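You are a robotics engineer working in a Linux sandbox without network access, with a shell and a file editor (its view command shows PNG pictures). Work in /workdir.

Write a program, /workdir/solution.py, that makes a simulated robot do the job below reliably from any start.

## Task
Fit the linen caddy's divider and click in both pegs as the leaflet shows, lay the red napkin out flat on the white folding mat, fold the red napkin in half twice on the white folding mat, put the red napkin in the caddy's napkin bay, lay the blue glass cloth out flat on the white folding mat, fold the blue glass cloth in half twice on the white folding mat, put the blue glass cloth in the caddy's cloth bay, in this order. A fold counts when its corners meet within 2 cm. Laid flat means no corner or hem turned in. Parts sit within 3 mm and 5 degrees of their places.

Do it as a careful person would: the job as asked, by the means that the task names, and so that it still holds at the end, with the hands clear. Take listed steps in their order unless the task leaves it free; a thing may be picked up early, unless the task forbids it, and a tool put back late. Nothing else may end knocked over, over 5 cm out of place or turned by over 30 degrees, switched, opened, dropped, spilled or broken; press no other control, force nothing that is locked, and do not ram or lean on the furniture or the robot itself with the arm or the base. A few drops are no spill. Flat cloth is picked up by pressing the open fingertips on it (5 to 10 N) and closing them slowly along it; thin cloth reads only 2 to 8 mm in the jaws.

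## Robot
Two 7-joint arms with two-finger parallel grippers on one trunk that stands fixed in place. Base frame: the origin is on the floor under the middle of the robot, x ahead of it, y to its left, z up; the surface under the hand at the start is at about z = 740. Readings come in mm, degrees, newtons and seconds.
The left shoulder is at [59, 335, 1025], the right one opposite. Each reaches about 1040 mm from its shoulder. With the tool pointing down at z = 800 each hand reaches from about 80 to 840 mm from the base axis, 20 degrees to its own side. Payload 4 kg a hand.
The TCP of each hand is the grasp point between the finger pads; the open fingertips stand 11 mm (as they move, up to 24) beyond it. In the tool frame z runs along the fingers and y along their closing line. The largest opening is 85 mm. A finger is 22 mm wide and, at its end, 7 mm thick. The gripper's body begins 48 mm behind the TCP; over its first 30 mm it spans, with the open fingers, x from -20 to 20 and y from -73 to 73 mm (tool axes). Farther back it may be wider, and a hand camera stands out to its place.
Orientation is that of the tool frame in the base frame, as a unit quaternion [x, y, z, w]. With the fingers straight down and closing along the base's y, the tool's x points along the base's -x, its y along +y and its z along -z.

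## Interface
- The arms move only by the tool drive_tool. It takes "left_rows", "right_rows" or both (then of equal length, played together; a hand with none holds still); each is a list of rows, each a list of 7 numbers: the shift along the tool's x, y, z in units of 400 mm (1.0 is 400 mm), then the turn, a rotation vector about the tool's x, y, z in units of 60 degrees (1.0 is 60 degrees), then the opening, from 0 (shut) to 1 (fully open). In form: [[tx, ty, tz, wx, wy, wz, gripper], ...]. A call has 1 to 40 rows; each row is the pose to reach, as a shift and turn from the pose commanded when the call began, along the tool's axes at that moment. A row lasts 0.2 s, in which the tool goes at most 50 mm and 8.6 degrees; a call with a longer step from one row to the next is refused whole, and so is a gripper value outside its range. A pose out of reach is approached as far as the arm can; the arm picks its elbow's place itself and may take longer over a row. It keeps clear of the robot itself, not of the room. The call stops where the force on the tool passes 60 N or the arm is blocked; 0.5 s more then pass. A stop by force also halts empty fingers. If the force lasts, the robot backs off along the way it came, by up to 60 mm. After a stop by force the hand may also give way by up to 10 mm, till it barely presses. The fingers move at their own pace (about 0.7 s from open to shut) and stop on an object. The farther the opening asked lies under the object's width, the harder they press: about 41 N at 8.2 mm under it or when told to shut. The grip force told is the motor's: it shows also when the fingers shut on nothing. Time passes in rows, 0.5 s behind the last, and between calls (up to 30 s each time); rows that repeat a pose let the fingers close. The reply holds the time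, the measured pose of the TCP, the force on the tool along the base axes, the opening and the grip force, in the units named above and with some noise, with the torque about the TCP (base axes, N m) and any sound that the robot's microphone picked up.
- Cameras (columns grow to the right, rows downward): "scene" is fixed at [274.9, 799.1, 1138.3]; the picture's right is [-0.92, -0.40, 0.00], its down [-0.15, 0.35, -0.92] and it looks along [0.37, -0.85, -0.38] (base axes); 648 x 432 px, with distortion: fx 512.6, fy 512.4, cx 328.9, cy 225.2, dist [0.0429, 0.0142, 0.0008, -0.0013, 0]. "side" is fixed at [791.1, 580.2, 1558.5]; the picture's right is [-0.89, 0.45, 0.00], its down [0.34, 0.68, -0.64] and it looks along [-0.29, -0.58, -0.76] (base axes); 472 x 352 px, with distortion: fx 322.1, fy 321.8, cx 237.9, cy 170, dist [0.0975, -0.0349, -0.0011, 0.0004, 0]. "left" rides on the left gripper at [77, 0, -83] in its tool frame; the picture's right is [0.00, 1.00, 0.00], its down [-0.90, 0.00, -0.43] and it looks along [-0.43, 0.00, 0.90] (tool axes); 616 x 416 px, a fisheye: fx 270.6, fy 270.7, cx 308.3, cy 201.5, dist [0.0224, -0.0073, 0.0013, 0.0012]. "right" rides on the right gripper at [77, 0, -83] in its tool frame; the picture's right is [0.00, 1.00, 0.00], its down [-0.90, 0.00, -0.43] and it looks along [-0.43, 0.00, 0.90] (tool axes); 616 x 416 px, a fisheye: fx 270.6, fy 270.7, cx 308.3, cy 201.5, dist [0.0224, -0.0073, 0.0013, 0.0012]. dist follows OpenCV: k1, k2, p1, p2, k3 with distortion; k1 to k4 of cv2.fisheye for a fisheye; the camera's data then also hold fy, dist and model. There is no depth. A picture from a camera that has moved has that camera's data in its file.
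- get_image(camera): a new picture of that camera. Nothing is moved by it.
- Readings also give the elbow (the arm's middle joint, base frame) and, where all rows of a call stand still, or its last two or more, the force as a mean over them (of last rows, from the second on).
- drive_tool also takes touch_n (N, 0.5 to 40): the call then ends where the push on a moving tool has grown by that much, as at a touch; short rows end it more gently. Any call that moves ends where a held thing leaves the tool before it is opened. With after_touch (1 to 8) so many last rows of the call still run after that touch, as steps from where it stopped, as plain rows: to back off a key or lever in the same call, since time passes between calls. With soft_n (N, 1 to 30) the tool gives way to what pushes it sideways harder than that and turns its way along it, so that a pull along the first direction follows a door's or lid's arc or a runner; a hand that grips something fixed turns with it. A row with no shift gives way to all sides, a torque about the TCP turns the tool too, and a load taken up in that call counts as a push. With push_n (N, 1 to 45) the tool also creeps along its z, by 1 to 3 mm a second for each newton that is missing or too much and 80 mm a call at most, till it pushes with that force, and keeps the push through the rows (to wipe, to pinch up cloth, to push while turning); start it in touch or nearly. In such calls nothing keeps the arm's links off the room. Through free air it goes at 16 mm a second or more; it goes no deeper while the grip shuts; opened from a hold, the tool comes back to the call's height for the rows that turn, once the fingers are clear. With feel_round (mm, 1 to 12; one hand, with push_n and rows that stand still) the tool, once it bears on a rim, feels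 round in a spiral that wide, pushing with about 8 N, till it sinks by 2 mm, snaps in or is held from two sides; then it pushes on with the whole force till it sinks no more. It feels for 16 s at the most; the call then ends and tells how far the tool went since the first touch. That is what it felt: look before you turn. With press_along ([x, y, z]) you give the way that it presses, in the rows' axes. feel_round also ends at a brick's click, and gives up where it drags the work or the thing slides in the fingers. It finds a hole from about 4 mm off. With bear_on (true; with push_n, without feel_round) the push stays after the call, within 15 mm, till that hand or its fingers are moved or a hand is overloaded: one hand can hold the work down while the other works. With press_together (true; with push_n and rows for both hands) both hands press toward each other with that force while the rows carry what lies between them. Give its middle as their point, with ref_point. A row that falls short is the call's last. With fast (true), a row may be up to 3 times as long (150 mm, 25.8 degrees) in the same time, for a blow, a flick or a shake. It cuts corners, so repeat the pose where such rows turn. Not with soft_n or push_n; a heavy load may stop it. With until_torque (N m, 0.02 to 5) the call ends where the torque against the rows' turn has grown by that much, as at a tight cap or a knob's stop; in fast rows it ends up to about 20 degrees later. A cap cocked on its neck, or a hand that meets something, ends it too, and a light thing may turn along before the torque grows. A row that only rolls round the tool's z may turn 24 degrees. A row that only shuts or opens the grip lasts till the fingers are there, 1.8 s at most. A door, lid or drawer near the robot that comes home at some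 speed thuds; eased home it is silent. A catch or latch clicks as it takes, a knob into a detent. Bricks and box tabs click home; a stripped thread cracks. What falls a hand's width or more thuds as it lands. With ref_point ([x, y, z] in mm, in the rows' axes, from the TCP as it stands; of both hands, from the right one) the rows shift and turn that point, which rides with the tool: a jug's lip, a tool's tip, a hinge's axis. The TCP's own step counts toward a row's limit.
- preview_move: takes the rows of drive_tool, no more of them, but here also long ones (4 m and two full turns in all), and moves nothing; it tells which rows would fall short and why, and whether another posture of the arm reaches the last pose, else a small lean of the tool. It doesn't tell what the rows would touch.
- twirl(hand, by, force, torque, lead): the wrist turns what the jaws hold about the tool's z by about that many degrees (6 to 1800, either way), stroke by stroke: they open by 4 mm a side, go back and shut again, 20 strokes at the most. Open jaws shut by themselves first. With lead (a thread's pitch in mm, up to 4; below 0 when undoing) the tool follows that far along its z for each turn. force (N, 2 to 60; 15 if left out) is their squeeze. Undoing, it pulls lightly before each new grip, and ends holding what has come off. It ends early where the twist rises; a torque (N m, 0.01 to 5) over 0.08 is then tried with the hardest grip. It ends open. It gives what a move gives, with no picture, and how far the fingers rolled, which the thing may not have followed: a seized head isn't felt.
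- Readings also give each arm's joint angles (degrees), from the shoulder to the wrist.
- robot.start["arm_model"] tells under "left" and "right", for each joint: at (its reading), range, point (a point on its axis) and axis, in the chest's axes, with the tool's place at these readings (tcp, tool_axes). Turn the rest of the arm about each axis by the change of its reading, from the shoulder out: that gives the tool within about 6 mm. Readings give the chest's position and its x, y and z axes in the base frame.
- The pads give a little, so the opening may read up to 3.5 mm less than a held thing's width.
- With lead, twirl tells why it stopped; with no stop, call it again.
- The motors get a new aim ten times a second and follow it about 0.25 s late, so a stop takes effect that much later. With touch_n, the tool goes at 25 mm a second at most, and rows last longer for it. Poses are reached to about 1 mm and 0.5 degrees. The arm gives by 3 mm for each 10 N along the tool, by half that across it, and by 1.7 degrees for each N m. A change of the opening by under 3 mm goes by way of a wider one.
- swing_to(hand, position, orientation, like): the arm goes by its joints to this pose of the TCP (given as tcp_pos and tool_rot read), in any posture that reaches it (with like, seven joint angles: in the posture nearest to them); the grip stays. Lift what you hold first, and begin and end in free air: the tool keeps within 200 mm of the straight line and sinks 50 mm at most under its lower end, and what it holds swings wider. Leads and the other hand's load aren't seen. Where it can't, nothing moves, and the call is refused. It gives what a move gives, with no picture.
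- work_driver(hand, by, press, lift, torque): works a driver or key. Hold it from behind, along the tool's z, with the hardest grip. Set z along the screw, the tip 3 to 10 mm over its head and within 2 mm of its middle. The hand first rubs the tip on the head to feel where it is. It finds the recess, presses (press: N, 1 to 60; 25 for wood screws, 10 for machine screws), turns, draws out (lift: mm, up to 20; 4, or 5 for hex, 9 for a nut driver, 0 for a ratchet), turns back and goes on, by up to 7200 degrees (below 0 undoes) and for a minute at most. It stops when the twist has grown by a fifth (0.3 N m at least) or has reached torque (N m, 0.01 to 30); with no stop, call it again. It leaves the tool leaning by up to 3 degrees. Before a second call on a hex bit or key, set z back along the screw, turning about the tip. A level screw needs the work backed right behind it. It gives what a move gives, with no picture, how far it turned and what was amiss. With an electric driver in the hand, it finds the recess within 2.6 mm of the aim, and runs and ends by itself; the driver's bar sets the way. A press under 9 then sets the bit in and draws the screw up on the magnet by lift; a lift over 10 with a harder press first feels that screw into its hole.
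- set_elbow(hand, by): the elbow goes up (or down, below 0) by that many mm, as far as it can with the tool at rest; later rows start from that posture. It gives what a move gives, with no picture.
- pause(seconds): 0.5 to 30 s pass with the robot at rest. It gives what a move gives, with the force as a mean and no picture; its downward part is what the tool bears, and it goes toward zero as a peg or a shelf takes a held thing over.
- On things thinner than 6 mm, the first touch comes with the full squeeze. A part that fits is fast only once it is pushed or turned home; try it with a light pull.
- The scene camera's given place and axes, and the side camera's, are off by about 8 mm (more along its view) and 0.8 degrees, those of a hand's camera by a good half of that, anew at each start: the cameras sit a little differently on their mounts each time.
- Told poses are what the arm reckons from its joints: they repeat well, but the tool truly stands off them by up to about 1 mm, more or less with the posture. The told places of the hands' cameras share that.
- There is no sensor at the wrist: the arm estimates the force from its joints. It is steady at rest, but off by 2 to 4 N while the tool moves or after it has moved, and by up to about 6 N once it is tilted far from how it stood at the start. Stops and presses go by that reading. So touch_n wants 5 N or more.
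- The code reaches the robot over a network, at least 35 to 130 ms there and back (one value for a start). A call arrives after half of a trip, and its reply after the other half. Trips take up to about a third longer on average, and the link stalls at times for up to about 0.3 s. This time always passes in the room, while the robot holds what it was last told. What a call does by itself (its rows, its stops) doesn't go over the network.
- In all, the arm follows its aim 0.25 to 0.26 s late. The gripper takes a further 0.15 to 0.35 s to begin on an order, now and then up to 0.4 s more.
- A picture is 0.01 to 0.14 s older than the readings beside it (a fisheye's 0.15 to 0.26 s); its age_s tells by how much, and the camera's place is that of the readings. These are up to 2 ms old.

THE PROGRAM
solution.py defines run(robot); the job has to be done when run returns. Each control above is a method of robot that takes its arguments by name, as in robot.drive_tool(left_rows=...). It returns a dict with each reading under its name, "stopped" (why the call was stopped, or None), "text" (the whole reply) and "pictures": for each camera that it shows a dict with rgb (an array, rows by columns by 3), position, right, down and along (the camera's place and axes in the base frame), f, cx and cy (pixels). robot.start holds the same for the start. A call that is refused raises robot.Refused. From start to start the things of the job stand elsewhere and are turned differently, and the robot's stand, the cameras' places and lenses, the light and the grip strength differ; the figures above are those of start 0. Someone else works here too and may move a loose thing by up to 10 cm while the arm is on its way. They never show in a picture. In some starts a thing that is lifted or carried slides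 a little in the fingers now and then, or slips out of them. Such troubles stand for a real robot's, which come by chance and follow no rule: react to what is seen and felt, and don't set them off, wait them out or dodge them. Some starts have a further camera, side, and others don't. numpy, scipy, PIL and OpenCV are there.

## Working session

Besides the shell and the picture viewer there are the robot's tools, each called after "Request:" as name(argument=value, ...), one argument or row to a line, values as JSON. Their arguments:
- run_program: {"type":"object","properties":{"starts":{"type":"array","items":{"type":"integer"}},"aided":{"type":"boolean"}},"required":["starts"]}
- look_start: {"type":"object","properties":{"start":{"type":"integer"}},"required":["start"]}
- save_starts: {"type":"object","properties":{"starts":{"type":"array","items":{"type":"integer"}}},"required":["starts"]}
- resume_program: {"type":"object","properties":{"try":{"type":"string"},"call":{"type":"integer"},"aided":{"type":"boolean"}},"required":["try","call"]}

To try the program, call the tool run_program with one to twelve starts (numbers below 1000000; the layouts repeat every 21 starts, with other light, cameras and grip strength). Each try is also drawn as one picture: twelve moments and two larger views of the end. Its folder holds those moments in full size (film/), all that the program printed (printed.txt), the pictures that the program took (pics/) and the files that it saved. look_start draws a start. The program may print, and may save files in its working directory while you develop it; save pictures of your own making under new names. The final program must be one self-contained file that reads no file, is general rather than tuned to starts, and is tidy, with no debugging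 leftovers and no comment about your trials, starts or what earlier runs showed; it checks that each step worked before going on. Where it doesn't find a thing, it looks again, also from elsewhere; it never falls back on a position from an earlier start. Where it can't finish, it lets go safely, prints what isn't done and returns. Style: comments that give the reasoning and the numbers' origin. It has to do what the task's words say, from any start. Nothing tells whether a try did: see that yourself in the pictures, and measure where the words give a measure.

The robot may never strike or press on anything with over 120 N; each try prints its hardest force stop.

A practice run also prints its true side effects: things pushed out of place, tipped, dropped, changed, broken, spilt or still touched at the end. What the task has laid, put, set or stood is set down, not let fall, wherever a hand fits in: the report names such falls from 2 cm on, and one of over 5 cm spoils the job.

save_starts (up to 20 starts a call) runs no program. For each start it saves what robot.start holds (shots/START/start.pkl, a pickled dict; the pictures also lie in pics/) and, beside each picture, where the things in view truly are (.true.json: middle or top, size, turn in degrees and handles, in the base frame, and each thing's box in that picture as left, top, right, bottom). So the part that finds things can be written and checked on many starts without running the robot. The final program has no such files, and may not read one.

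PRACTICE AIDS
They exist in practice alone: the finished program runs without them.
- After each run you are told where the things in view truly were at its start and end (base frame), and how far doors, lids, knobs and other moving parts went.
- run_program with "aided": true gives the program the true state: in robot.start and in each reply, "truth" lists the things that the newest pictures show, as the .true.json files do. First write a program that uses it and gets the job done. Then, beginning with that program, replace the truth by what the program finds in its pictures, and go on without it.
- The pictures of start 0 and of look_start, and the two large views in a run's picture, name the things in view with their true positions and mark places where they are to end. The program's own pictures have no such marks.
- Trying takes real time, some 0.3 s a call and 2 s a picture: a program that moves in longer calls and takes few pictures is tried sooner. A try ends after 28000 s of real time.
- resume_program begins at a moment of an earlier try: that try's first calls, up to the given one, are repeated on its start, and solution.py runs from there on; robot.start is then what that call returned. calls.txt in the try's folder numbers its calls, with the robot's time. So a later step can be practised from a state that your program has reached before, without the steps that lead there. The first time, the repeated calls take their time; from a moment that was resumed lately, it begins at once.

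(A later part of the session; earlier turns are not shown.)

```bash
cd /workdir && cat src/85_fold.py src/88_stow.py src/78_touch.py
```

```text
# ---------------------------------------------------------------- making corners meet
# A corner is named by its `ways`: the outward directions of its two edges, the fold's direction first.

def corner_of(outline, ways):
    """Where the outermost edges near a corner would meet."""
    corner = outline.box[np.argmax(outline.box @ sum(ways))]
    for _ in range(3):
        local = (outline.rim - corner) @ np.transpose(ways)
        corner = corner + sum(way * max(local[(np.abs(local[:, 1 - k] + 21) < 11) & (np.abs(local[:, k]) < 70), k], default=0)
                              for k, way in enumerate(ways))
    return corner


def bare_spot(bench, outline, corner):
    """The nearest place on the mat where a fingertip meets no cloth."""
    spots, rim = corner + grid(np.arange(-120, 121, 6), np.arange(-120, 121, 6), 0), outline.rim[:, :2].astype(np.float32)
    spots = spots[(np.abs((spots - bench.mat) @ bench.mat_axes)[:, :2] < MAT_HALF - 1).all(1)
                  & (clearance(spots + TIP * UP, tool(0), 20, bench.obstacles()) > 8)]
    return min(spots, key=lambda spot: length(spot - corner) + 1e3 * (cv2.pointPolygonTest(rim, spot[:2].tolist(), True) > -18))


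def shortfalls(corner, ways, layers, gauge, slack):
    """A search for feel(): by how much the innermost layer falls short of the outermost, along each way.

    Pictures don't show the layers of a plain cloth, but a fingertip counts them. `gauge` is a point
    and the number of layers there. Returns None if all layers come within `slack` of the corner."""
    full = (yield gauge[0], []) + (layers - gauge[1] - 0.45) * LAYER
    if (yield corner - slack * sum(ways), -np.array(ways)) > full:
        return None
    found = []
    for way, other in (ways, ways[::-1]):
        for depth in (8, 15, 22, 30, 40, 52):
            if (yield corner - depth * way - (found[0] + 20 if found else 28) * other, [-way]) > full:
                break
        else:
            raise Setback('a layer lies far from its corner')
        # A layer shows once the fingertip is 2 mm on it, and its edge lies somewhere in the last step.
        found.append(depth - 5.5)
    return np.array(found)


def align(bench, colour, bases, layers, slack, rounds):
    """Slide the top layer until it meets the others at some corners, given as (lowest layer's corner, ways).

    Returns the outline and, for each corner, what shortfalls() found last."""
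    for attempt in range(rounds + 1):
        outline = see_cloth(bench, colour, bases[0][0] - 70 * sum(bases[0][1]) if len(bases) == 1 else (bases[0][0] + bases[1][0]) / 2)
        report(bench, 'ONCE' if layers == 2 else 'TWICE', outline)  #DEV
        corners = [(at(corner_of(outline, ways), bench.floor(base - 50 * sum(ways))), ways) for base, ways in bases]
        gauges = [(corner - 50 * sum(ways), layers) if corner[2] == CADDY_FLOOR else (bare_spot(bench, outline, corner), 0)
                  for corner, ways in corners]
        found = feel(bench, [[corner - 4 * sum(ways), gauge[0], corner - 35 * sum(ways)] for (corner, ways), gauge in zip(corners, gauges)],
                     bases[0][1][0], [shortfalls(*corner, layers, gauge, slack) for corner, gauge in zip(corners, gauges)])
        shifts, tips = [], []
        for (base, ways), (corner, _), short in zip(bases, corners, found):
            print('  layers', layers, 'over', (np.array(ways) @ (corner - base)).round(), 'short', short)  #DEV
            if short is None:
                continue
            # The top layer is the outermost one if the outline has grown past the lowest layer's corner.
            over = np.clip(np.array(ways) @ (corner - base), 0, short)
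            outer = over > short / 2
            if short.max() < 5:
                tips.append((corner - 55 * unit(sum(ways)), unit(sum(ways))))
            else:
                shift = np.where(outer, -short, short) if layers == 2 else np.where(outer, -over, short - over)
                shifts.append((corner - (26 + short * ~outer) @ np.array(ways), shift * (short > 5) @ np.array(ways)))
        if attempt == rounds or not shifts + tips:
            return outline, found
        # Where both edges meet and the corner doesn't, its tip is turned in.
        smooth(bench, tips)
        if shifts:
            nudge(bench, shifts, bases[0][1][0])


def align_four(bench, colour, base):
    """Bring the four corners of the twice folded cloth together. Returns the outline and how far they are apart."""
    corner, ways = base
    outline, (short,) = align(bench, colour, [base], 4, 13, P['trial'])
    for _ in range(P['peels']):
        if short is None or length(short) < 15:
            break
        # To get at the third layer, the fourth is slid back from it and returned afterwards.
        spot, back = at(corner_of(outline, ways) - (short + 20) @ np.array(ways), corner[2]), -(44 + min(short[0], 20)) * ways[0] - 10 * ways[1]
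        print(' PEEL')  #DEV
        nudge(bench, [(spot, back)], ways[0])
        align(bench, colour, [base], 3, 11, 2)
        nudge(bench, [(spot + 0.9 * back, -0.9 * back)], ways[0])
        outline, (short,) = align(bench, colour, [base], 4, 13, 2)
    return outline, 0 if short is None else length(short)


# ---------------------------------------------------------------- folding

HEM = 21.0  # so much of a pinched hem stands upright in the jaws


def hem_grip(bench, outline, corner, beside, along, width, outside, drop):
    """A pinch on the edge between two corners, `along` mm from the first."""
    way = unit(beside - corner)
    inward = np.cross(UP, way) * np.sign(np.cross(UP, way) @ (outline.middle - corner))
    offsets = outline.rim - corner - along * way
    # The outer finger has to clear whatever sticks out most across its width.
    near = (length(np.cross(offsets, inward)) < 12) & (length(offsets) < 40)
    edge = corner + along * way + min(offsets[near] @ inward, default=0) * inward
    grips = [edge_grip(bench, edge, inward, width - spare, outside - spare, drop) for spare in (0, 2, 4)]
    return next((grip for grip in grips if grip.sweep == grip.width), grips[0])


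def mirrored(grip, moved, goals, standing):
    """Where the fingertips of a pinch belong once the edge `moved` lies on the edge `goals`, and their way there.

    Both edges are pairs of corners, and it is the first ones that have to meet."""
    old, new = unit(moved[1] - moved[0]), unit(goals[1] - goals[0])
    mirror = np.outer(new, old) + np.outer(np.cross(new, UP), np.cross(UP, old))
    return goals[0] + mirror @ (grip.edge + standing * grip.inward - moved[0]), -mirror @ grip.inward


def folding_course(bench, grip, end, way):
    start, swing = at(anchor(grip), MAT_TOP), wrap(bearing(way) - bearing(grip.inward))
    # The arc stays a tenth inside the half circle about the crease, so the lower half isn't lifted.
    arc = [Station([start + (end - start) * s + np.sin(np.pi * s) ** 0.8 * 0.45 * length(end - start) * UP],
                   turn(UP, s * swing) @ grip.inward, -3, 0.29) for s in np.arange(1, 8) / 8]
    return [pinch_station(bench, grip)] + arc + [Station([end, end + 24 * way], way, -3, 0.6, 14)]


def end_of(corners, way, first):
    """The two corners that lie farthest along a way; of these the one farthest along `first` leads."""
    return sorted(sorted(corners, key=lambda corner: corner @ way)[2:], key=lambda corner: -corner @ first)


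def halved(outline, way):
    """The outline that a fold along this way should leave."""
    moved, goals = (end_of(outline.corners()[0], sign * way, np.cross(UP, way)) for sign in (-1, 1))
    ring = goals + [(goals[k] + moved[k]) / 2 for k in (1, 0)]
    return Outline(np.concatenate([np.linspace(ring[k - 1], ring[k], 100, endpoint=False) for k in range(4)]), True)


def fold_options(bench, outline, way, opened=None):
    """The ways to share a fold between the hands, as (cost, grips, poses, ways at the end).

    For the second fold, `opened` points from the first crease to the open side; that side's grip comes first."""
    first, second = np.cross(UP, way) if opened is None else opened, opened is not None
    moved, goals = (end_of(outline.corners()[0], sign * way, first) for sign in (-1, 1))
    grips = [hem_grip(bench, outline, *moved[::order], *values) for order, values in zip((1, -1), P['second'] if second else [P['first']] * 2)]
    if second:
        # The hands are too wide to stand upright this close. Beside the crease, one layer brings the other along.
        grips[1] = grips[1]._replace(care=0.02)
    ends, ways = zip(*(mirrored(grip, moved[::order], goals[::order], P['stand2'] if second else P['stand1']) for grip, order in zip(grips, (1, -1))))
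    # The hem between the hands doesn't stretch.
    excess = unit(ends[1] - ends[0]) * max(length(ends[1] - ends[0]) - length(anchor(grips[1]) - anchor(grips[0])) - 2, 0)
    ends = np.array(ends) + np.outer((0, -1) if second else (0.5, -0.5), excess)
    courses = [folding_course(bench, grip, at(end, MAT_TOP + (P['level2'] if second else P['level1'])), along) for grip, end, along in zip(grips, ends, ways)]
    options = []
    for hands in itertools.permutations(HANDS):
        taken = dict(zip(hands, grips))
        if (taken['left'].edge - taken['right'].edge)[1] > -60:
            cost, poses = plan(bench, dict(zip(hands, courses)), facing_away(taken) if second else None)
            # A fold needs the whole sweep, to catch every layer and to keep the cloth in its place.
            options.append((cost + 30 * sum(grip.sweep < grip.width for grip in grips), taken, poses, dict(zip(hands, ways))))
    return options


def fold(bench, colour, outline, way, opened=None):
    """Carry one edge over to the other. If a layer stays behind, the edge is laid back and the result is False."""
    bot, options = bench.bot, fold_options(bench, outline, way, opened)
    print('  fold options', [(np.round(o[0]).item(), ''.join(h[0] for h in o[1])) for o in options], round(bearing(way)))  #DEV
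    _, grips, poses, ways = first_in_reach(bench, options)
    mark(bench, 'fold', list(grips.values()), [g.sweep for g in grips.values()])  #DEV
    layers(bench, grips, way)  #DEV
    pinch(bench, grips, poses, P['press'] if opened is None else P['press2'])
    passed = 1
    if opened is not None:
        (hand, grip), passed = next(iter(grips.items())), 3
        bot.go({h: poses[h][1:passed] for h in grips}, step=25, rest=2)
        place = grip.edge + grid(np.arange(8, 41, 4), np.arange(-8, 13, 4)) @ np.array([grip.inward, -opened])
        cam = bench.eyes.look(hand)
        seen = shown(cam, colour, place)
        print('  left behind? %.2f of %d' % ((seen > 0.5).mean(), np.isfinite(seen).sum()), in_jaws(bench, grips))  #DEV
        cv2.imwrite('behind%03d.jpg' % bot.state['time_s'], cam['rgb'][..., ::-1])  #DEV
        if (seen > 0.5).mean() > 0.25:
            bot.go({h: [poses[h][1], (poses[h][0][0] + (HEM + grip.outside - grip.width / 2) * grip.inward + 8 * UP, poses[h][0][1], None)]
                    for h, grip in grips.items()}, step=25, rest=1)
            lay_hem(bench, {h: -grip.inward for h, grip in grips.items()})
            return False
    bot.go({h: poses[h][passed:] for h in grips}, step=25, rest=1)
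    print('  over pitch %s lean %s' % ([round(np.degrees(np.arcsin(-bot.axes(h)[:, 2] @ ways[h]))) for h in grips], [round(lean_of(bot.axes(h))) for h in grips]), in_jaws(bench, grips))  #DEV
    lay_hem(bench, ways)
    cs(bench, 'laid')  #DEV
    return True


def fold_ways(bench, outline):
    """The directions of the two folds that the arms find easiest."""
    x, y = bench.mat_axes.T[:2]

    best = np.inf, (-x, -y)
    for first, second in ((-x, -y), (-y, -x), (x, -y), (-y, x), (y, x)):
        options = fold_options(bench, outline, first), fold_options(bench, halved(outline, first), second, first)
        # Beside the caddy there is little room for the fingers. With the last crease toward it, the cloth goes in without a turn.
        cost = sum(min(option[0] for option in each) for each in options) + 40 * (first @ y > 0.5) + 15 * abs(second @ x)
        if cost < best[0]:
            best = cost, (first, second)
        if cost < 35:
            break
    return best[1]


def fold_twice(bench, colour, outline):
    """Returns the folded cloth's outline, the ways of its open corner and how far the corners are apart there."""
    first, second = fold_ways(bench, outline)
    bases = [(corner_of(outline, ways), ways) for ways in ((first, second), (first, -second))]
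    fold(bench, colour, outline, first)
    for _ in range(3):
        outline, found = align(bench, colour, bases, 2, 9, 3)
        checkpoint(bench, 'once')  #DEV
        if any(short is not None and length(short) > 20 for short in found) or outline.area > 0.6 * CLOTH_SIDES[colour].prod():
            raise Setback("the corners of the first fold don't meet")
        bases = [(corner_of(outline, ways), ways) for _, ways in bases]
        if fold(bench, colour, outline, second, first):
            break
    else:
        raise Setback('the fingers catch only one layer')
    ways = second, first
    if P['closed']:
        align(bench, colour, [(corner_of(outline, (second, -first)), (second, -first))], 4, 18, 1)
    outline, apart = align_four(bench, colour, (at(bases[0][0], MAT_TOP), ways))
    return outline, ways, apart


# ---------------------------------------------------------------- into the bay

def stowing_course(bench, colour, grip, hang, aside):
    """Lift the folded cloth by its last crease, and draw it over the bay's near wall so that it trails flat.

    `hang` is its length below the fingertips."""
    caddy, start = bench.caddy, at(anchor(grip), MAT_TOP)
    # Stations are told along the pinch's inward way, which points back from the way that the cloth goes.
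    swing, bay = wrap(bearing(-caddy.y) - bearing(grip.inward)), caddy.bay(colour) + aside * caddy.x
    above = bay - 150 * caddy.y + (hang + 30) * UP
    lifted = start + 45 * grip.inward + (hang + 30) * UP
    course = [pinch_station(bench, grip), Station([start + 12 * grip.inward + 70 * UP], grip.inward, -20, 0.29)]
    course += [Station([lifted + share * (above - lifted)], turn(UP, share * swing) @ grip.inward, -15, 0.29) for share in (0, 0.33, 0.67, 1)]
    # The crease stands 21 mm tall in the jaws, and it should fall 10 mm short of the far wall.
    end = BAY_HALF - 10 - HEM - 3
    return course + [Station([bay + along * caddy.y + rise * UP], -caddy.y, -pitch, 0.6, opening)
                     for along, rise, pitch, opening in ((-110, hang + 8, 15, 0), (-40, hang - 15, 15, 0), (10, 65, 15, 0), (end, 35, 8, 0), (end, 13, 8, 16))]


def stow(bench, colour, outline, ways):
    """Put the folded cloth in its bay. Returns the ways of its open corner there."""
    bot, caddy = bench.bot, bench.caddy
    crease = end_of(outline.corners()[0], -ways[0], ways[1])
    depth = np.ptp(outline.rim @ ways[0])
    grip = hem_grip(bench, outline, *crease, 0.45 * length(crease[1] - crease[0]), 50, 7, 5)._replace(care=0.05)
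    side = caddy.x * np.sign(np.cross(ways[0], ways[1])[2])
    aside = (grip.edge - outline.middle) @ ways[1] * (side @ caddy.x)
    options = []
    for hand in HANDS:
        cost, poses = plan(bench, {hand: stowing_course(bench, colour, grip, depth - 20, aside)})
        options.append((cost, {hand: grip}, poses))
    print('  stow options', [round(o[0]) for o in options], 'aside %.0f' % aside)  #DEV
    _, grips, poses = first_in_reach(bench, options)
    mark(bench, 'stow', [grip], [grip.sweep])  #DEV
    hand, = grips
    pinch(bench, grips, poses, 8)
    bot.go({hand: poses[hand][1:6]}, step=28, rest=4)
    cs(bench, 'hanging')  #DEV
    bot.go({hand: poses[hand][6:]}, step=20, rest=2)
    cs(bench, 'down')  #DEV
    bot.drive({hand: [(bot.place(hand) - back * bot.axes(hand)[:, 2], bot.axes(hand), 16) for back in (0, 0.3, 0, 0.3, 4, 12, 24, 40, 70)]})
    return -caddy.y, side


# ---------------------------------------------------------------- fingertip work

LAYER = 1.2  # the thickness of cloth under a fingertip
FACE = grid(np.arange(-11, 12, 2), np.arange(-7, 8, 2), TIP)  # the end of the shut fingers, in the tool frame


def share_out(bench, regions, way):
    """Who works on each region (a list of points) with shut fingertips, and with which tool axes.

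    Returns turns, each {hand: (index of the region, axes)}. Two hands work at once where they can."""
    def best(shares):
        cost, poses = min((plan(bench, {h: [Station(regions[k], closing, 0, 0.6, 2, 0, 0.02)] for h, k in shares.items()}, room=50)
                           for closing in (way, np.cross(UP, way))), key=lambda option: option[0])
        return cost, poses and {h: (k, poses[h][0][1]) for h, k in shares.items()}

    singles = [min((best({h: k}) for h in HANDS), key=lambda option: option[0]) for k in range(len(regions))]
    print('   share', [round(c) for c, _ in singles])  #DEV
    if max(cost for cost, _ in singles) > 150:
        raise Unreached('no fingertip gets there')
    options = [(sum(cost for cost, _ in singles) + 25, [turn for _, turn in singles])]
    if len(regions) == 2 and length(np.array(regions[0])[:, None] - regions[1]).min() > 170:
        for order in itertools.permutations(range(2)):
            if (regions[order[0]][0] - regions[order[1]][0])[1] > -60:
                cost, together = best(dict(zip(HANDS, order)))
                options.append((cost, [together]))
    return min(options, key=lambda option: option[0])[1]


def touching(point, axes):
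    """The TCP's place at which the shut fingertips stand on a point. Leaning, they touch with one edge."""
    face = FACE @ axes.T
    return point - at(face[face[:, 2] < face[:, 2].min() + LAYER / 2].mean(0), face[:, 2].min())


def approach(bench, poses):
    """Bring shut fingertips 28 mm over where they will touch, above any standing tip. A hand without work is parked."""
    bot = bench.bot
    above = {h: (place + 28 * UP, axes, 0) for h, (place, axes) in poses.items()}
    if all(length(bot.place(h) - above[h][0]) < 110 and np.abs(bot.axes(h) - above[h][1]).max() < 0.1 for h in above):
        bot.go({h: [(at(bot.place(h), above[h][0][2]), None, 0), above[h]] for h in above}, step=32)
    else:
        bot.travel({h: above.get(h) or bot.parked(h) for h in HANDS}, level=860, rest=1)


def lift_off(bench, hands):
    """The first millimetres go slowly: they take off the push, and with it the arm's sideways strain."""
    bot = bench.bot
    bot.drive({h: [(bot.place(h) + rise * UP, bot.axes(h), 0) for rise in (2, 4, 12, 28)] for h in hands})


def nudge(bench, shifts, way, force):
    """Press a fingertip on the cloth at each point and slide it by its shift.

    The pads grip cloth better than the mat does, and the mat better than cloth, so only the top layer follows."""
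    bot = bench.bot
    for turn in share_out(bench, [[point, point + shift] for point, shift in shifts], way):
        poses = {h: (touching(shifts[k][0], axes), axes) for h, (k, axes) in turn.items()}
        approach(bench, poses)
        count = min(2 + int(max(length(shifts[k][1]) for k, _ in turn.values()) / 4), 30)
        before = own_or_none(bench)  #DEV
        bot.drive({h: [(poses[h][0] + rise * UP + share * shifts[k][1], axes, 0)
                       for rise, share in [(16, 0)] + [(7, share) for share in np.r_[[0] * 4, np.linspace(0, 1, count), 1]]]
                   for h, (k, axes) in turn.items()}, push_n=force)
        lift_off(bench, turn)
        moved(bench, before, [shifts[k][1] for k, _ in turn.values()])  #DEV
```

```bash
cd /workdir; cat dev/devhead.py; cat dev/e69.py; cat dev/mk.sh
```

```text
# ---- dev helpers
import time, os, sys, json, pickle
np.set_printoptions(precision=1, suppress=True, linewidth=200)
def show(b,h,tag=''):
    s=b.state; print(tag,h,'t',s['time_s'],'p',s[h+'_tcp_pos'],'F',s[h+'_contact_force'],'o',s[h+'_opening'],'gf',s[h+'_grasp_force'],'q',np.round(s[h+'_joint angles']).astype(int).tolist(), ('STOP '+s['stopped'][:90]) if s['stopped'] else '')
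def truth(b,name):
    for t in b.state.get('truth',[]):
        if t['name']==name: return t
def T(b,N,tag=''):
    t=truth(b,N); print(tag,'t=%.1f'%b.state['time_s'],t and (np.array(t['own_corners']).astype(int).tolist(),t['lies_open'],t['top_z']))
def loadpic(f):
    c={k:(np.array(v) if isinstance(v,list) else v) for k,v in json.load(open(f.replace('.png','.json'))).items()}
    c['rgb']=cv2.imread(f)[...,::-1].copy(); return c
def ortho(c,x0,x1,y0,y1,z,res=1.0):
    xs=np.arange(x1,x0,-res); ys=np.arange(y1,y0,-res); X,Y=np.meshgrid(xs,ys,indexing='ij')
    uv=project(c,np.stack([X,Y,np.full_like(X,z)],-1)).astype(np.float32)
    return cv2.remap(c['rgb'],uv[...,0],uv[...,1],cv2.INTER_CUBIC)
_logf=None
def log(*a):
    global _logf
    if _logf is None: _logf=open('log.txt','w')
    _logf.write(' '.join(str(x) for x in a)+'\n'); _logf.flush()
_print=print
print=log
def tool_of(c):
    F=camera_axes(c); M=np.array([[0,1,0],[-.9,0,-.43],[-.43,0,.9]]).T; M/=np.linalg.norm(M,axis=0); R=F@np.linalg.inv(M); return c['position']-R@[77,0,-83],R
def loadhand(f,err=None,g=85):
    c=loadpic(f); p,R=tool_of(c)
    if err is not None: c=remounted(c,err)
    c['free']=free_pixels(c,p,R,g); return c
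_mounts={}
def tool_at(c,s,h):
    if (s,h) not in _mounts:
        st=pickle.load(open('/workdir/shots/%d/start.pkl'%s,'rb')); c0=st['pictures'][h]; R=Rotation.from_quat(st[h+'_tool_rot']).as_matrix()
        _mounts[s,h]=(R.T@(np.array(c0['position'])-st[h+'_tcp_pos']),R.T@camera_axes(c0),st[h+'_opening'])
    t,M,g=_mounts[s,h]; R=Rotation.from_matrix(camera_axes(c)@np.linalg.inv(M)).as_matrix(); return c['position']-R@t,R,g
def probe(bench,what,tag=''):
    b=bench.bot
    if 'truth' not in b.state: return
    n={'red':'red marker peg','blue':'blue marker peg','divider':'caddy divider'}[what]
    b.picture('scene'); t=truth(b,n); c=truth(b,'linen caddy')
    print('   TRUTH',tag,what,t and (t['centre'],t['yaw'],t['tilt']),'caddy',c and (c['centre'][:2],c['yaw']))
def log(*a,end='\n'):
    global _logf
    if _logf is None: _logf=open('log.txt','w')
    _logf.write(' '.join(str(x) for x in a)+end); _logf.flush()
print=log
_NAMES={'red':'red napkin','blue':'blue glass cloth'}
_n=[0]; _last={}
def cloth_truth(bench):
    t=truth(bench.bot,_NAMES[bench.colour]) if 'truth' in bench.bot.state else None
    return t
def spreads(c):
    d=lambda i,j:int(np.linalg.norm(c[i]-c[j]))
    return [d(0,1),d(1,2),d(2,3),d(3,0),d(0,2),d(1,3)]
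def cloth_probe(bench,tag):
    t=cloth_truth(bench)
    if t:
        c=np.array(t['own_corners']); print('  TRUTH',tag,'t=%.0f'%bench.bot.state['time_s'],(c-at(bench.mat,742)).astype(int).tolist(),'open',t['lies_open'],'top',int(t['top_z'])-742,'d',spreads(c))
def sketch(bench,colour,cam,outline,target):
    _n[0]+=1; bench.colour=colour
    v=TopView(cam,target,260,744,1.0); im=np.ascontiguousarray(v.rgb[::-1,::-1,::-1])
    px=lambda p:(int(round(519-(p[1]-v.origin[1]))),int(round(519-(p[0]-v.origin[0]))))
    t=cloth_truth(bench)
    if outline is not None:
        for p in outline.rim[::3]: cv2.circle(im,px(p),0,(0,255,0),-1)
    if t:
        for k,p in enumerate(t['own_corners']): cv2.circle(im,px(p),4,(0,255,255),1); cv2.putText(im,'%d:%d'%(k,p[2]-742),(px(p)[0]+5,px(p)[1]),0,0.5,(0,0,0),1)
    cv2.putText(im,'%d t%.0f %s'%(_n[0],bench.bot.state['time_s'],t and t['lies_open']),(5,25),0,0.8,(255,0,255),2)
    _last.update(im=im,px=px,name='look%02d.jpg'%_n[0]); cv2.imwrite(_last['name'],im)
    pickle.dump(dict(colour=colour,rim=outline and outline.rim,truth=t,mat=bench.mat,cam={k:x for k,x in cam.items() if k not in ('red','blue','white','grey','light')},tint=bench.eyes.tint[cam['hand']],target=target),open('look%02d.pkl'%_n[0],'wb'))
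    print('LOOK',_n[0],colour,outline and 'area %.2f box %s whole %s'%(outline.area/CLOTH_SIDES[colour].prod(),length(outline.box-np.roll(outline.box,1,0))[:2],outline.whole)); cloth_probe(bench,'')
def mark(bench,tag,grips,odds):
    t=cloth_truth(bench); near=[]
    for g in grips:
        cv2.arrowedLine(_last['im'],_last['px'](g.edge-g.outside*g.inward),_last['px'](g.edge+(g.width-g.outside)*g.inward),(255,0,255),2)
        if t: d=length((np.array(t['own_corners'])-g.edge)[:,:2]); o=np.array(t['own_corners'])[d.argmin()]-g.edge; near.append(('c%d'%d.argmin(),int(o@g.inward),int(o@np.cross(UP,g.inward)),'z%d'%(o[2]+g.edge[2]-742)))
    cv2.putText(_last['im'],tag,(5,510),0,0.7,(255,0,255),2); cv2.imwrite(_last['name'],_last['im'])
    print(' MOVE',tag,np.round(odds,2).tolist(),near)
def checkpoint(bench,tag):
    api=bench.bot.api; ov=bench.overview; al=bench.eyes.album; st=bench.bot.state
    bench.bot.api=None; bench.overview=[]; bench.eyes.album={h:[None]*8 for h in HANDS}; bench.bot.state={k:v for k,v in st.items() if k!='pictures'}
    d={k:v for k,v in bench.__dict__.items() if k not in ('bot','eyes','caddy')}
    pickle.dump(dict(empty=bench.bot.empty,bench=d,caddy=bench.caddy.__dict__,error=bench.eyes.error,tint=bench.eyes.tint,arm_model=st['arm_model']),open('bench.pkl','wb'))
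    bench.bot.api=api; bench.overview=ov; bench.eyes.album=al; bench.bot.state=st
    print('CHECKPOINT',tag,'t',st['time_s'],'real %.0f'%(time.time()-_t0),'cpu %.0f'%time.process_time())
_t0=time.time()
def restored(robot,folder):
    d=pickle.load(open('/workdir/runs/%s/bench.pkl'%folder,'rb')); robot.start.setdefault('arm_model',d['arm_model']); robot.start.setdefault('pictures',{})
    bench=Bench(robot); bench.__dict__.update(d['bench']); bench.caddy=Caddy.__new__(Caddy); bench.caddy.__dict__.update(d['caddy'])
    bench.bot.empty=d.get('empty',bench.bot.empty); bench.eyes.error,bench.eyes.tint=d['error'],d['tint']; bench.eyes.album={h:[None]*8 for h in HANDS}
    return bench
def own(bench): return np.array(cloth_truth(bench)['own_corners'])
def joints(bench,tag=''): print('   q',tag,{h[0]:np.round(bench.bot.state[h+'_joint angles']).astype(int).tolist() for h in HANDS})
def in_jaws(bench,hands):
    t=cloth_truth(bench); out=''
    if t:
        for h in hands:
            d=(np.array(t['own_corners'])-bench.bot.tips(h))@bench.bot.axes(h); o=np.argsort(length(d))
            for k in [o[0]]+[j for j in o[1:] if length(d[j])<45]: out+=' %s:c%d%s'%(h[0],k,(d[k]*[1,1,-1]).round().astype(int).tolist())
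    return out
def START():
    import re
    m=re.search(r'start(\d+)',os.getcwd()); return int(m.group(1)) if m else -1
P=dict(short=2,drag_x=-30,until=260,tipW=32,wider=9,press=12,stow='spine',spineW=46,iron=1.5,ironF=8,beyond=True,first=(50,38,2.2),second=[(50,42,4)],level1=8,level2=12,fsmooth=True)
def defects(bench,corners,gaps):
    t=cloth_truth(bench)
    if t is None or corners is None: return
    out=''
    for k,c in enumerate(np.array(t['own_corners'])):
        j=length((corners-c)[:,:2]).argmin(); u=unit(corners.mean(0)-corners[j]); d=c-corners[j]; m=corners[j]-bench.mat
        out+=' c%d%s%s(in %.0f side %.0f z %.0f gap %.0f)'%(k,'NF'[int(m[0]>0)],'RL'[int(m[1]>0)],d@u,d@np.cross(UP,u),c[2]-742,gaps[j])
    print('  DEFECTS',out,'d',spreads(np.array(t['own_corners']))[:4],'open',t['lies_open'])
def jaw_pictures(bench,hands,tag):
    if 'truth' not in bench.bot.state: return
    for h in hands:
        cam=bench.eyes.look(h); _n.append(0); b=bench.bot
        d=(own(bench)-b.tips(h))@b.axes(h)*[1,1,-1]
        pickle.dump(dict(cam={k:x for k,x in cam.items() if k not in ('red','blue','white','grey','light')},tint=bench.eyes.tint[h],colour=bench.colour,d=d,o=b.opening(h),tag=tag),open('jaw%02d.pkl'%len(_n),'wb'))
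def close_up(bench,point,tag):
    if 'truth' not in bench.bot.state: return
    h='left' if point[1]>bench.mat[1] else 'right'
    try:
        bench.alone(h); cam=bench.eyes.view(h,point,190)
    except Setback: return
    pickle.dump(dict(cam={k:x for k,x in cam.items() if k not in ('red','blue','white','grey','light')},tint=bench.eyes.tint[h],colour=bench.colour,corners=own(bench),point=point),open('close_%s.pkl'%tag,'wb'))
ROUNDS=14
MASKS=[]
def report(bench,tag,outline):
    t=cloth_truth(bench); c,g=outline.corners(); out='%s t=%.0f sides %s'%(tag,bench.bot.state['time_s'],length(c-np.roll(c,1,0)).round().astype(int).tolist())
    if t:
        T=np.array(t['own_corners']); D=length((T[:,None]-T)[...,:2]); Z=(T[:,2]-742).astype(int).tolist()
        if tag=='ONCE':
            pr=min(([(0,1),(3,2)],[(0,3),(1,2)]),key=lambda pr:sum(D[p] for p in pr)); out+=' ERR %s'%[(p,(T[p[1]]-T[p[0]]).round().astype(int).tolist()) for p in pr]
        else: out+=' SPREAD xy %.0f 3d %.0f %s'%(D.max(),length(T[:,None]-T).max(),(T-T.mean(0))[:,:2].round().astype(int).tolist())
        out+=' z %s top %d'%(Z,t['top_z']-742)
    if tag=='STOWED': L=bench.caddy.local(outline.rim)-bench.caddy.local(bench.caddy.bay(bench.colour)); out+=' in bay %s %s'%(L.min(0)[:2].round(),L.max(0)[:2].round())
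    print(out); checkpoint(bench,tag)
P.update(short=2,first=(20,40,2.2),second=[(20,41,3.6),(22,42,3.6)],level1=5,level2=9,stow='hem',stowW=42,stowalong=22,stowdrop=4.5)
_L={}
def layers(bench,grips,way):
    """note which corners a fold moves"""
    t=cloth_truth(bench)
    if not t: return
    c=own(bench); order=np.argsort(c@way)
    if t['lies_open']>0.7:
        _L.clear(); _L['first']=way; _L['pairs']={}
        for h,g in grips.items():
            top=min(order[:2],key=lambda k:length(c[k]-g.edge)); side=np.cross(UP,way); side=side*np.sign(side@(c[top]-c.mean(0)))
            _L['pairs'][h]=(top,max(order[2:],key=lambda k:c[k]@side),side)
    elif 'pairs' in _L:
        _L['second']=way; a,b=sorted(_L['pairs'].values(),key=lambda p:-p[2]@way); _L['stack']=[a[1],a[0],b[0],b[1]]
def report(bench,tag,outline):
    t=cloth_truth(bench); c,g=outline.corners(); out='%s t=%.0f sides %s'%(tag,bench.bot.state['time_s'],length(c-np.roll(c,1,0)).round().astype(int).tolist())
    if t and 'pairs' in _L:
        T=np.array(t['own_corners']); D=length((T[:,None]-T)[...,:2]); Z=(T[:,2]-742).astype(int)
        if tag=='ONCE':
            for h,(a,b,side) in sorted(_L['pairs'].items()): d=T[a]-T[b]; out+=' %s(ahead %.0f in %.0f z %d/%d)'%(h[0],d@_L['first'],-d@side,Z[a],Z[b])
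        elif 'stack' in _L:
            S=_L['stack']; out+=' SPREAD xy %.0f 3d %.0f'%(D.max(),length(T[:,None]-T).max())
            ax=np.array([_L['second'],_L['first']]) if tag=='TWICE' else np.eye(3)[:2]
            out+=' L2-4 %s z %s'%(((T[S[1:]]-T[S[0]])@ax.T).round().astype(int).tolist(),Z[S].tolist())
        out+=' top %d'%(t['top_z']-742)
    if tag=='STOWED': L=bench.caddy.local(outline.rim)-bench.caddy.local(bench.caddy.bay(bench.colour)); out+=' in bay %s %s'%(L.min(0)[:2].round(),L.max(0)[:2].round())
    print(out); checkpoint(bench,tag)
def cs(bench, tag):
    if not cloth_truth(bench): return
    T = own(bench) - at(bench.mat, 742); print(' ', tag, 't%.0f' % bench.bot.state['time_s'], T.round().astype(int).tolist(), 'top', int(cloth_truth(bench)['top_z'] - 742), 'd', spreads(T), 'open', cloth_truth(bench)['lies_open'])
def snap(bench, tag, cams=('scene', 'side')):
    for c in cams:
        try: cv2.imwrite('snap%02d_%s_%s.png' % (len(_n), tag, c), bench.bot.picture(c)['rgb'][..., ::-1])
        except Exception as e: pass
    _n.append(0)
def own_or_none(bench): return own(bench) if cloth_truth(bench) else None
def moved(bench, before, shifts):
    if before is not None: print('   nudged', [s[:2].round().astype(int).tolist() for s in shifts], '->', (own(bench) - before).round().astype(int).tolist())
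def felt(bench, asked, heights):
    T = own_or_none(bench); out = ''
    for h, (point, inwards) in asked.items():
        out += ' | %s %.1f F%.0f' % (h[0], heights[h], bench.bot.force(h)[2])
        if T is not None and len(inwards): out += ' %s' % [int(min((point - c) @ n for n in inwards)) for c in T if length((c - point)[:2]) < 90]
    print('   felt', out)
P.update(nudgeF=5)
ROUNDS=30
P.update(first=(20,40,10,2.2),second=[(22,41,7,3.3),(18,42,8,3.6)],stand1=23,stand2=17,level1=6,level2=9,press=12,press2=15,trial=1,peels=1,closed=1,until=330)
P.update(cap=500)
def caddy_probe(bench):
    c=truth(bench.bot,'linen caddy')
    if c:
        print('   caddy seen', (bench.caddy.middle+0*bench.caddy.y)[:2].round(1), '%.1f'%bearing(bench.caddy.x), 'true', c['centre'][:2], c['yaw'], bench.pegged)
DROPS=[]
def dev_drop(bench,hand,what):
    for d in DROPS:
        if d[0]==what:
            DROPS.remove(d); b=bench.bot; print('DEV DROP',d)
            b.move(hand,b.place(hand)+np.array(d[1],float), turn(UP,d[2])@b.axes(hand)); b.drive({hand:[(b.place(hand)+[k*8,0,k*3],b.axes(hand),40) for k in range(5)]}); b.pause(1)
            raise Setback('it slid from the fingers')
def own_or_none(bench): return own(bench) if getattr(bench,'colour',None) and cloth_truth(bench) else None

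def dev_drop(bench,hand,what):
    for d in DROPS:
        if d[0]==what:
            DROPS.remove(d); b=bench.bot; print('DEV DROP',d)
            p=b.place(hand)+np.array(d[1],float); R=b.arm[hand].eased([p],turn([0,1,0],d[3] if len(d)>3 else 0)@turn(UP,d[2])@b.axes(hand))
            b.move(hand,p,R); b.drive({hand:[(b.place(hand)+[-k*8,0,k*3],b.axes(hand),40) for k in range(5)]}); b.pause(1)
            raise Setback('it slid from the fingers')
import traceback
def setup(robot):
    bench=Bench(robot); bench.survey()
    allt={x['name']:x for x in list(robot.start['truth'])+list(bench.bot.state['truth'])}
    t=allt.get('parts holder') or allt['caddy divider']; c=np.array(t['centre']); a=heading(t['yaw'])
    if t['name']!='parts holder': c=c-[17,0,0]
    bench.holder=[(c-75*a,c+75*a,35,HOLDER_TOP),(c+[17,0,0]-94*a,c+[17,0,0]+94*a,12,804)]
    MASKS.extend(np.array(x['centre']) for n,x in allt.items() if 'peg' in n)
    return bench
def rest_of(bench, colour, outline):
    outline, ways, apart = fold_twice(bench, colour, outline); print('APART', apart); cs(bench, 'FOLDED')
    ways = stow(bench, colour, outline, ways); cs(bench, 'free')
    outline = see_cloth(bench, colour, bench.caddy.bay(colour)); report(bench, 'STOWED', outline)
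def run(robot):
    bench = setup(robot); k = START() // 21
    colour = 'blue' if k % 2 else 'red'; bench.colour = colour
    if colour == 'blue': P['drag_x'] = 90
    P.update(press2=(12, 19)[k // 2 % 2], second=[((22, 33, 27)[k % 3], 41, 7, 3.3), (18, 42, 8, 3.6)], until=260)
    print(colour, 'press2', P['press2'], P['second'])
    try:
        outline = lay_flat(bench, colour, bench.on_mat(0, -350)); checkpoint(bench, 'flat'); cs(bench, 'FLAT')
        rest_of(bench, colour, outline)
    except Setback as e: print('SETBACK', e)
    except Exception: print(traceback.format_exc())
#!/bin/bash
# mk.sh experiment.py -> solution.py (library + dev helpers + experiment); also dev/lib.py
cd /workdir
cat src/[1-8]*.py dev/devhead.py > dev/lib.py
[ -n "$1" ] && cat dev/lib.py "$1" > solution.py && python3 -m py_compile solution.py
exit 0
```

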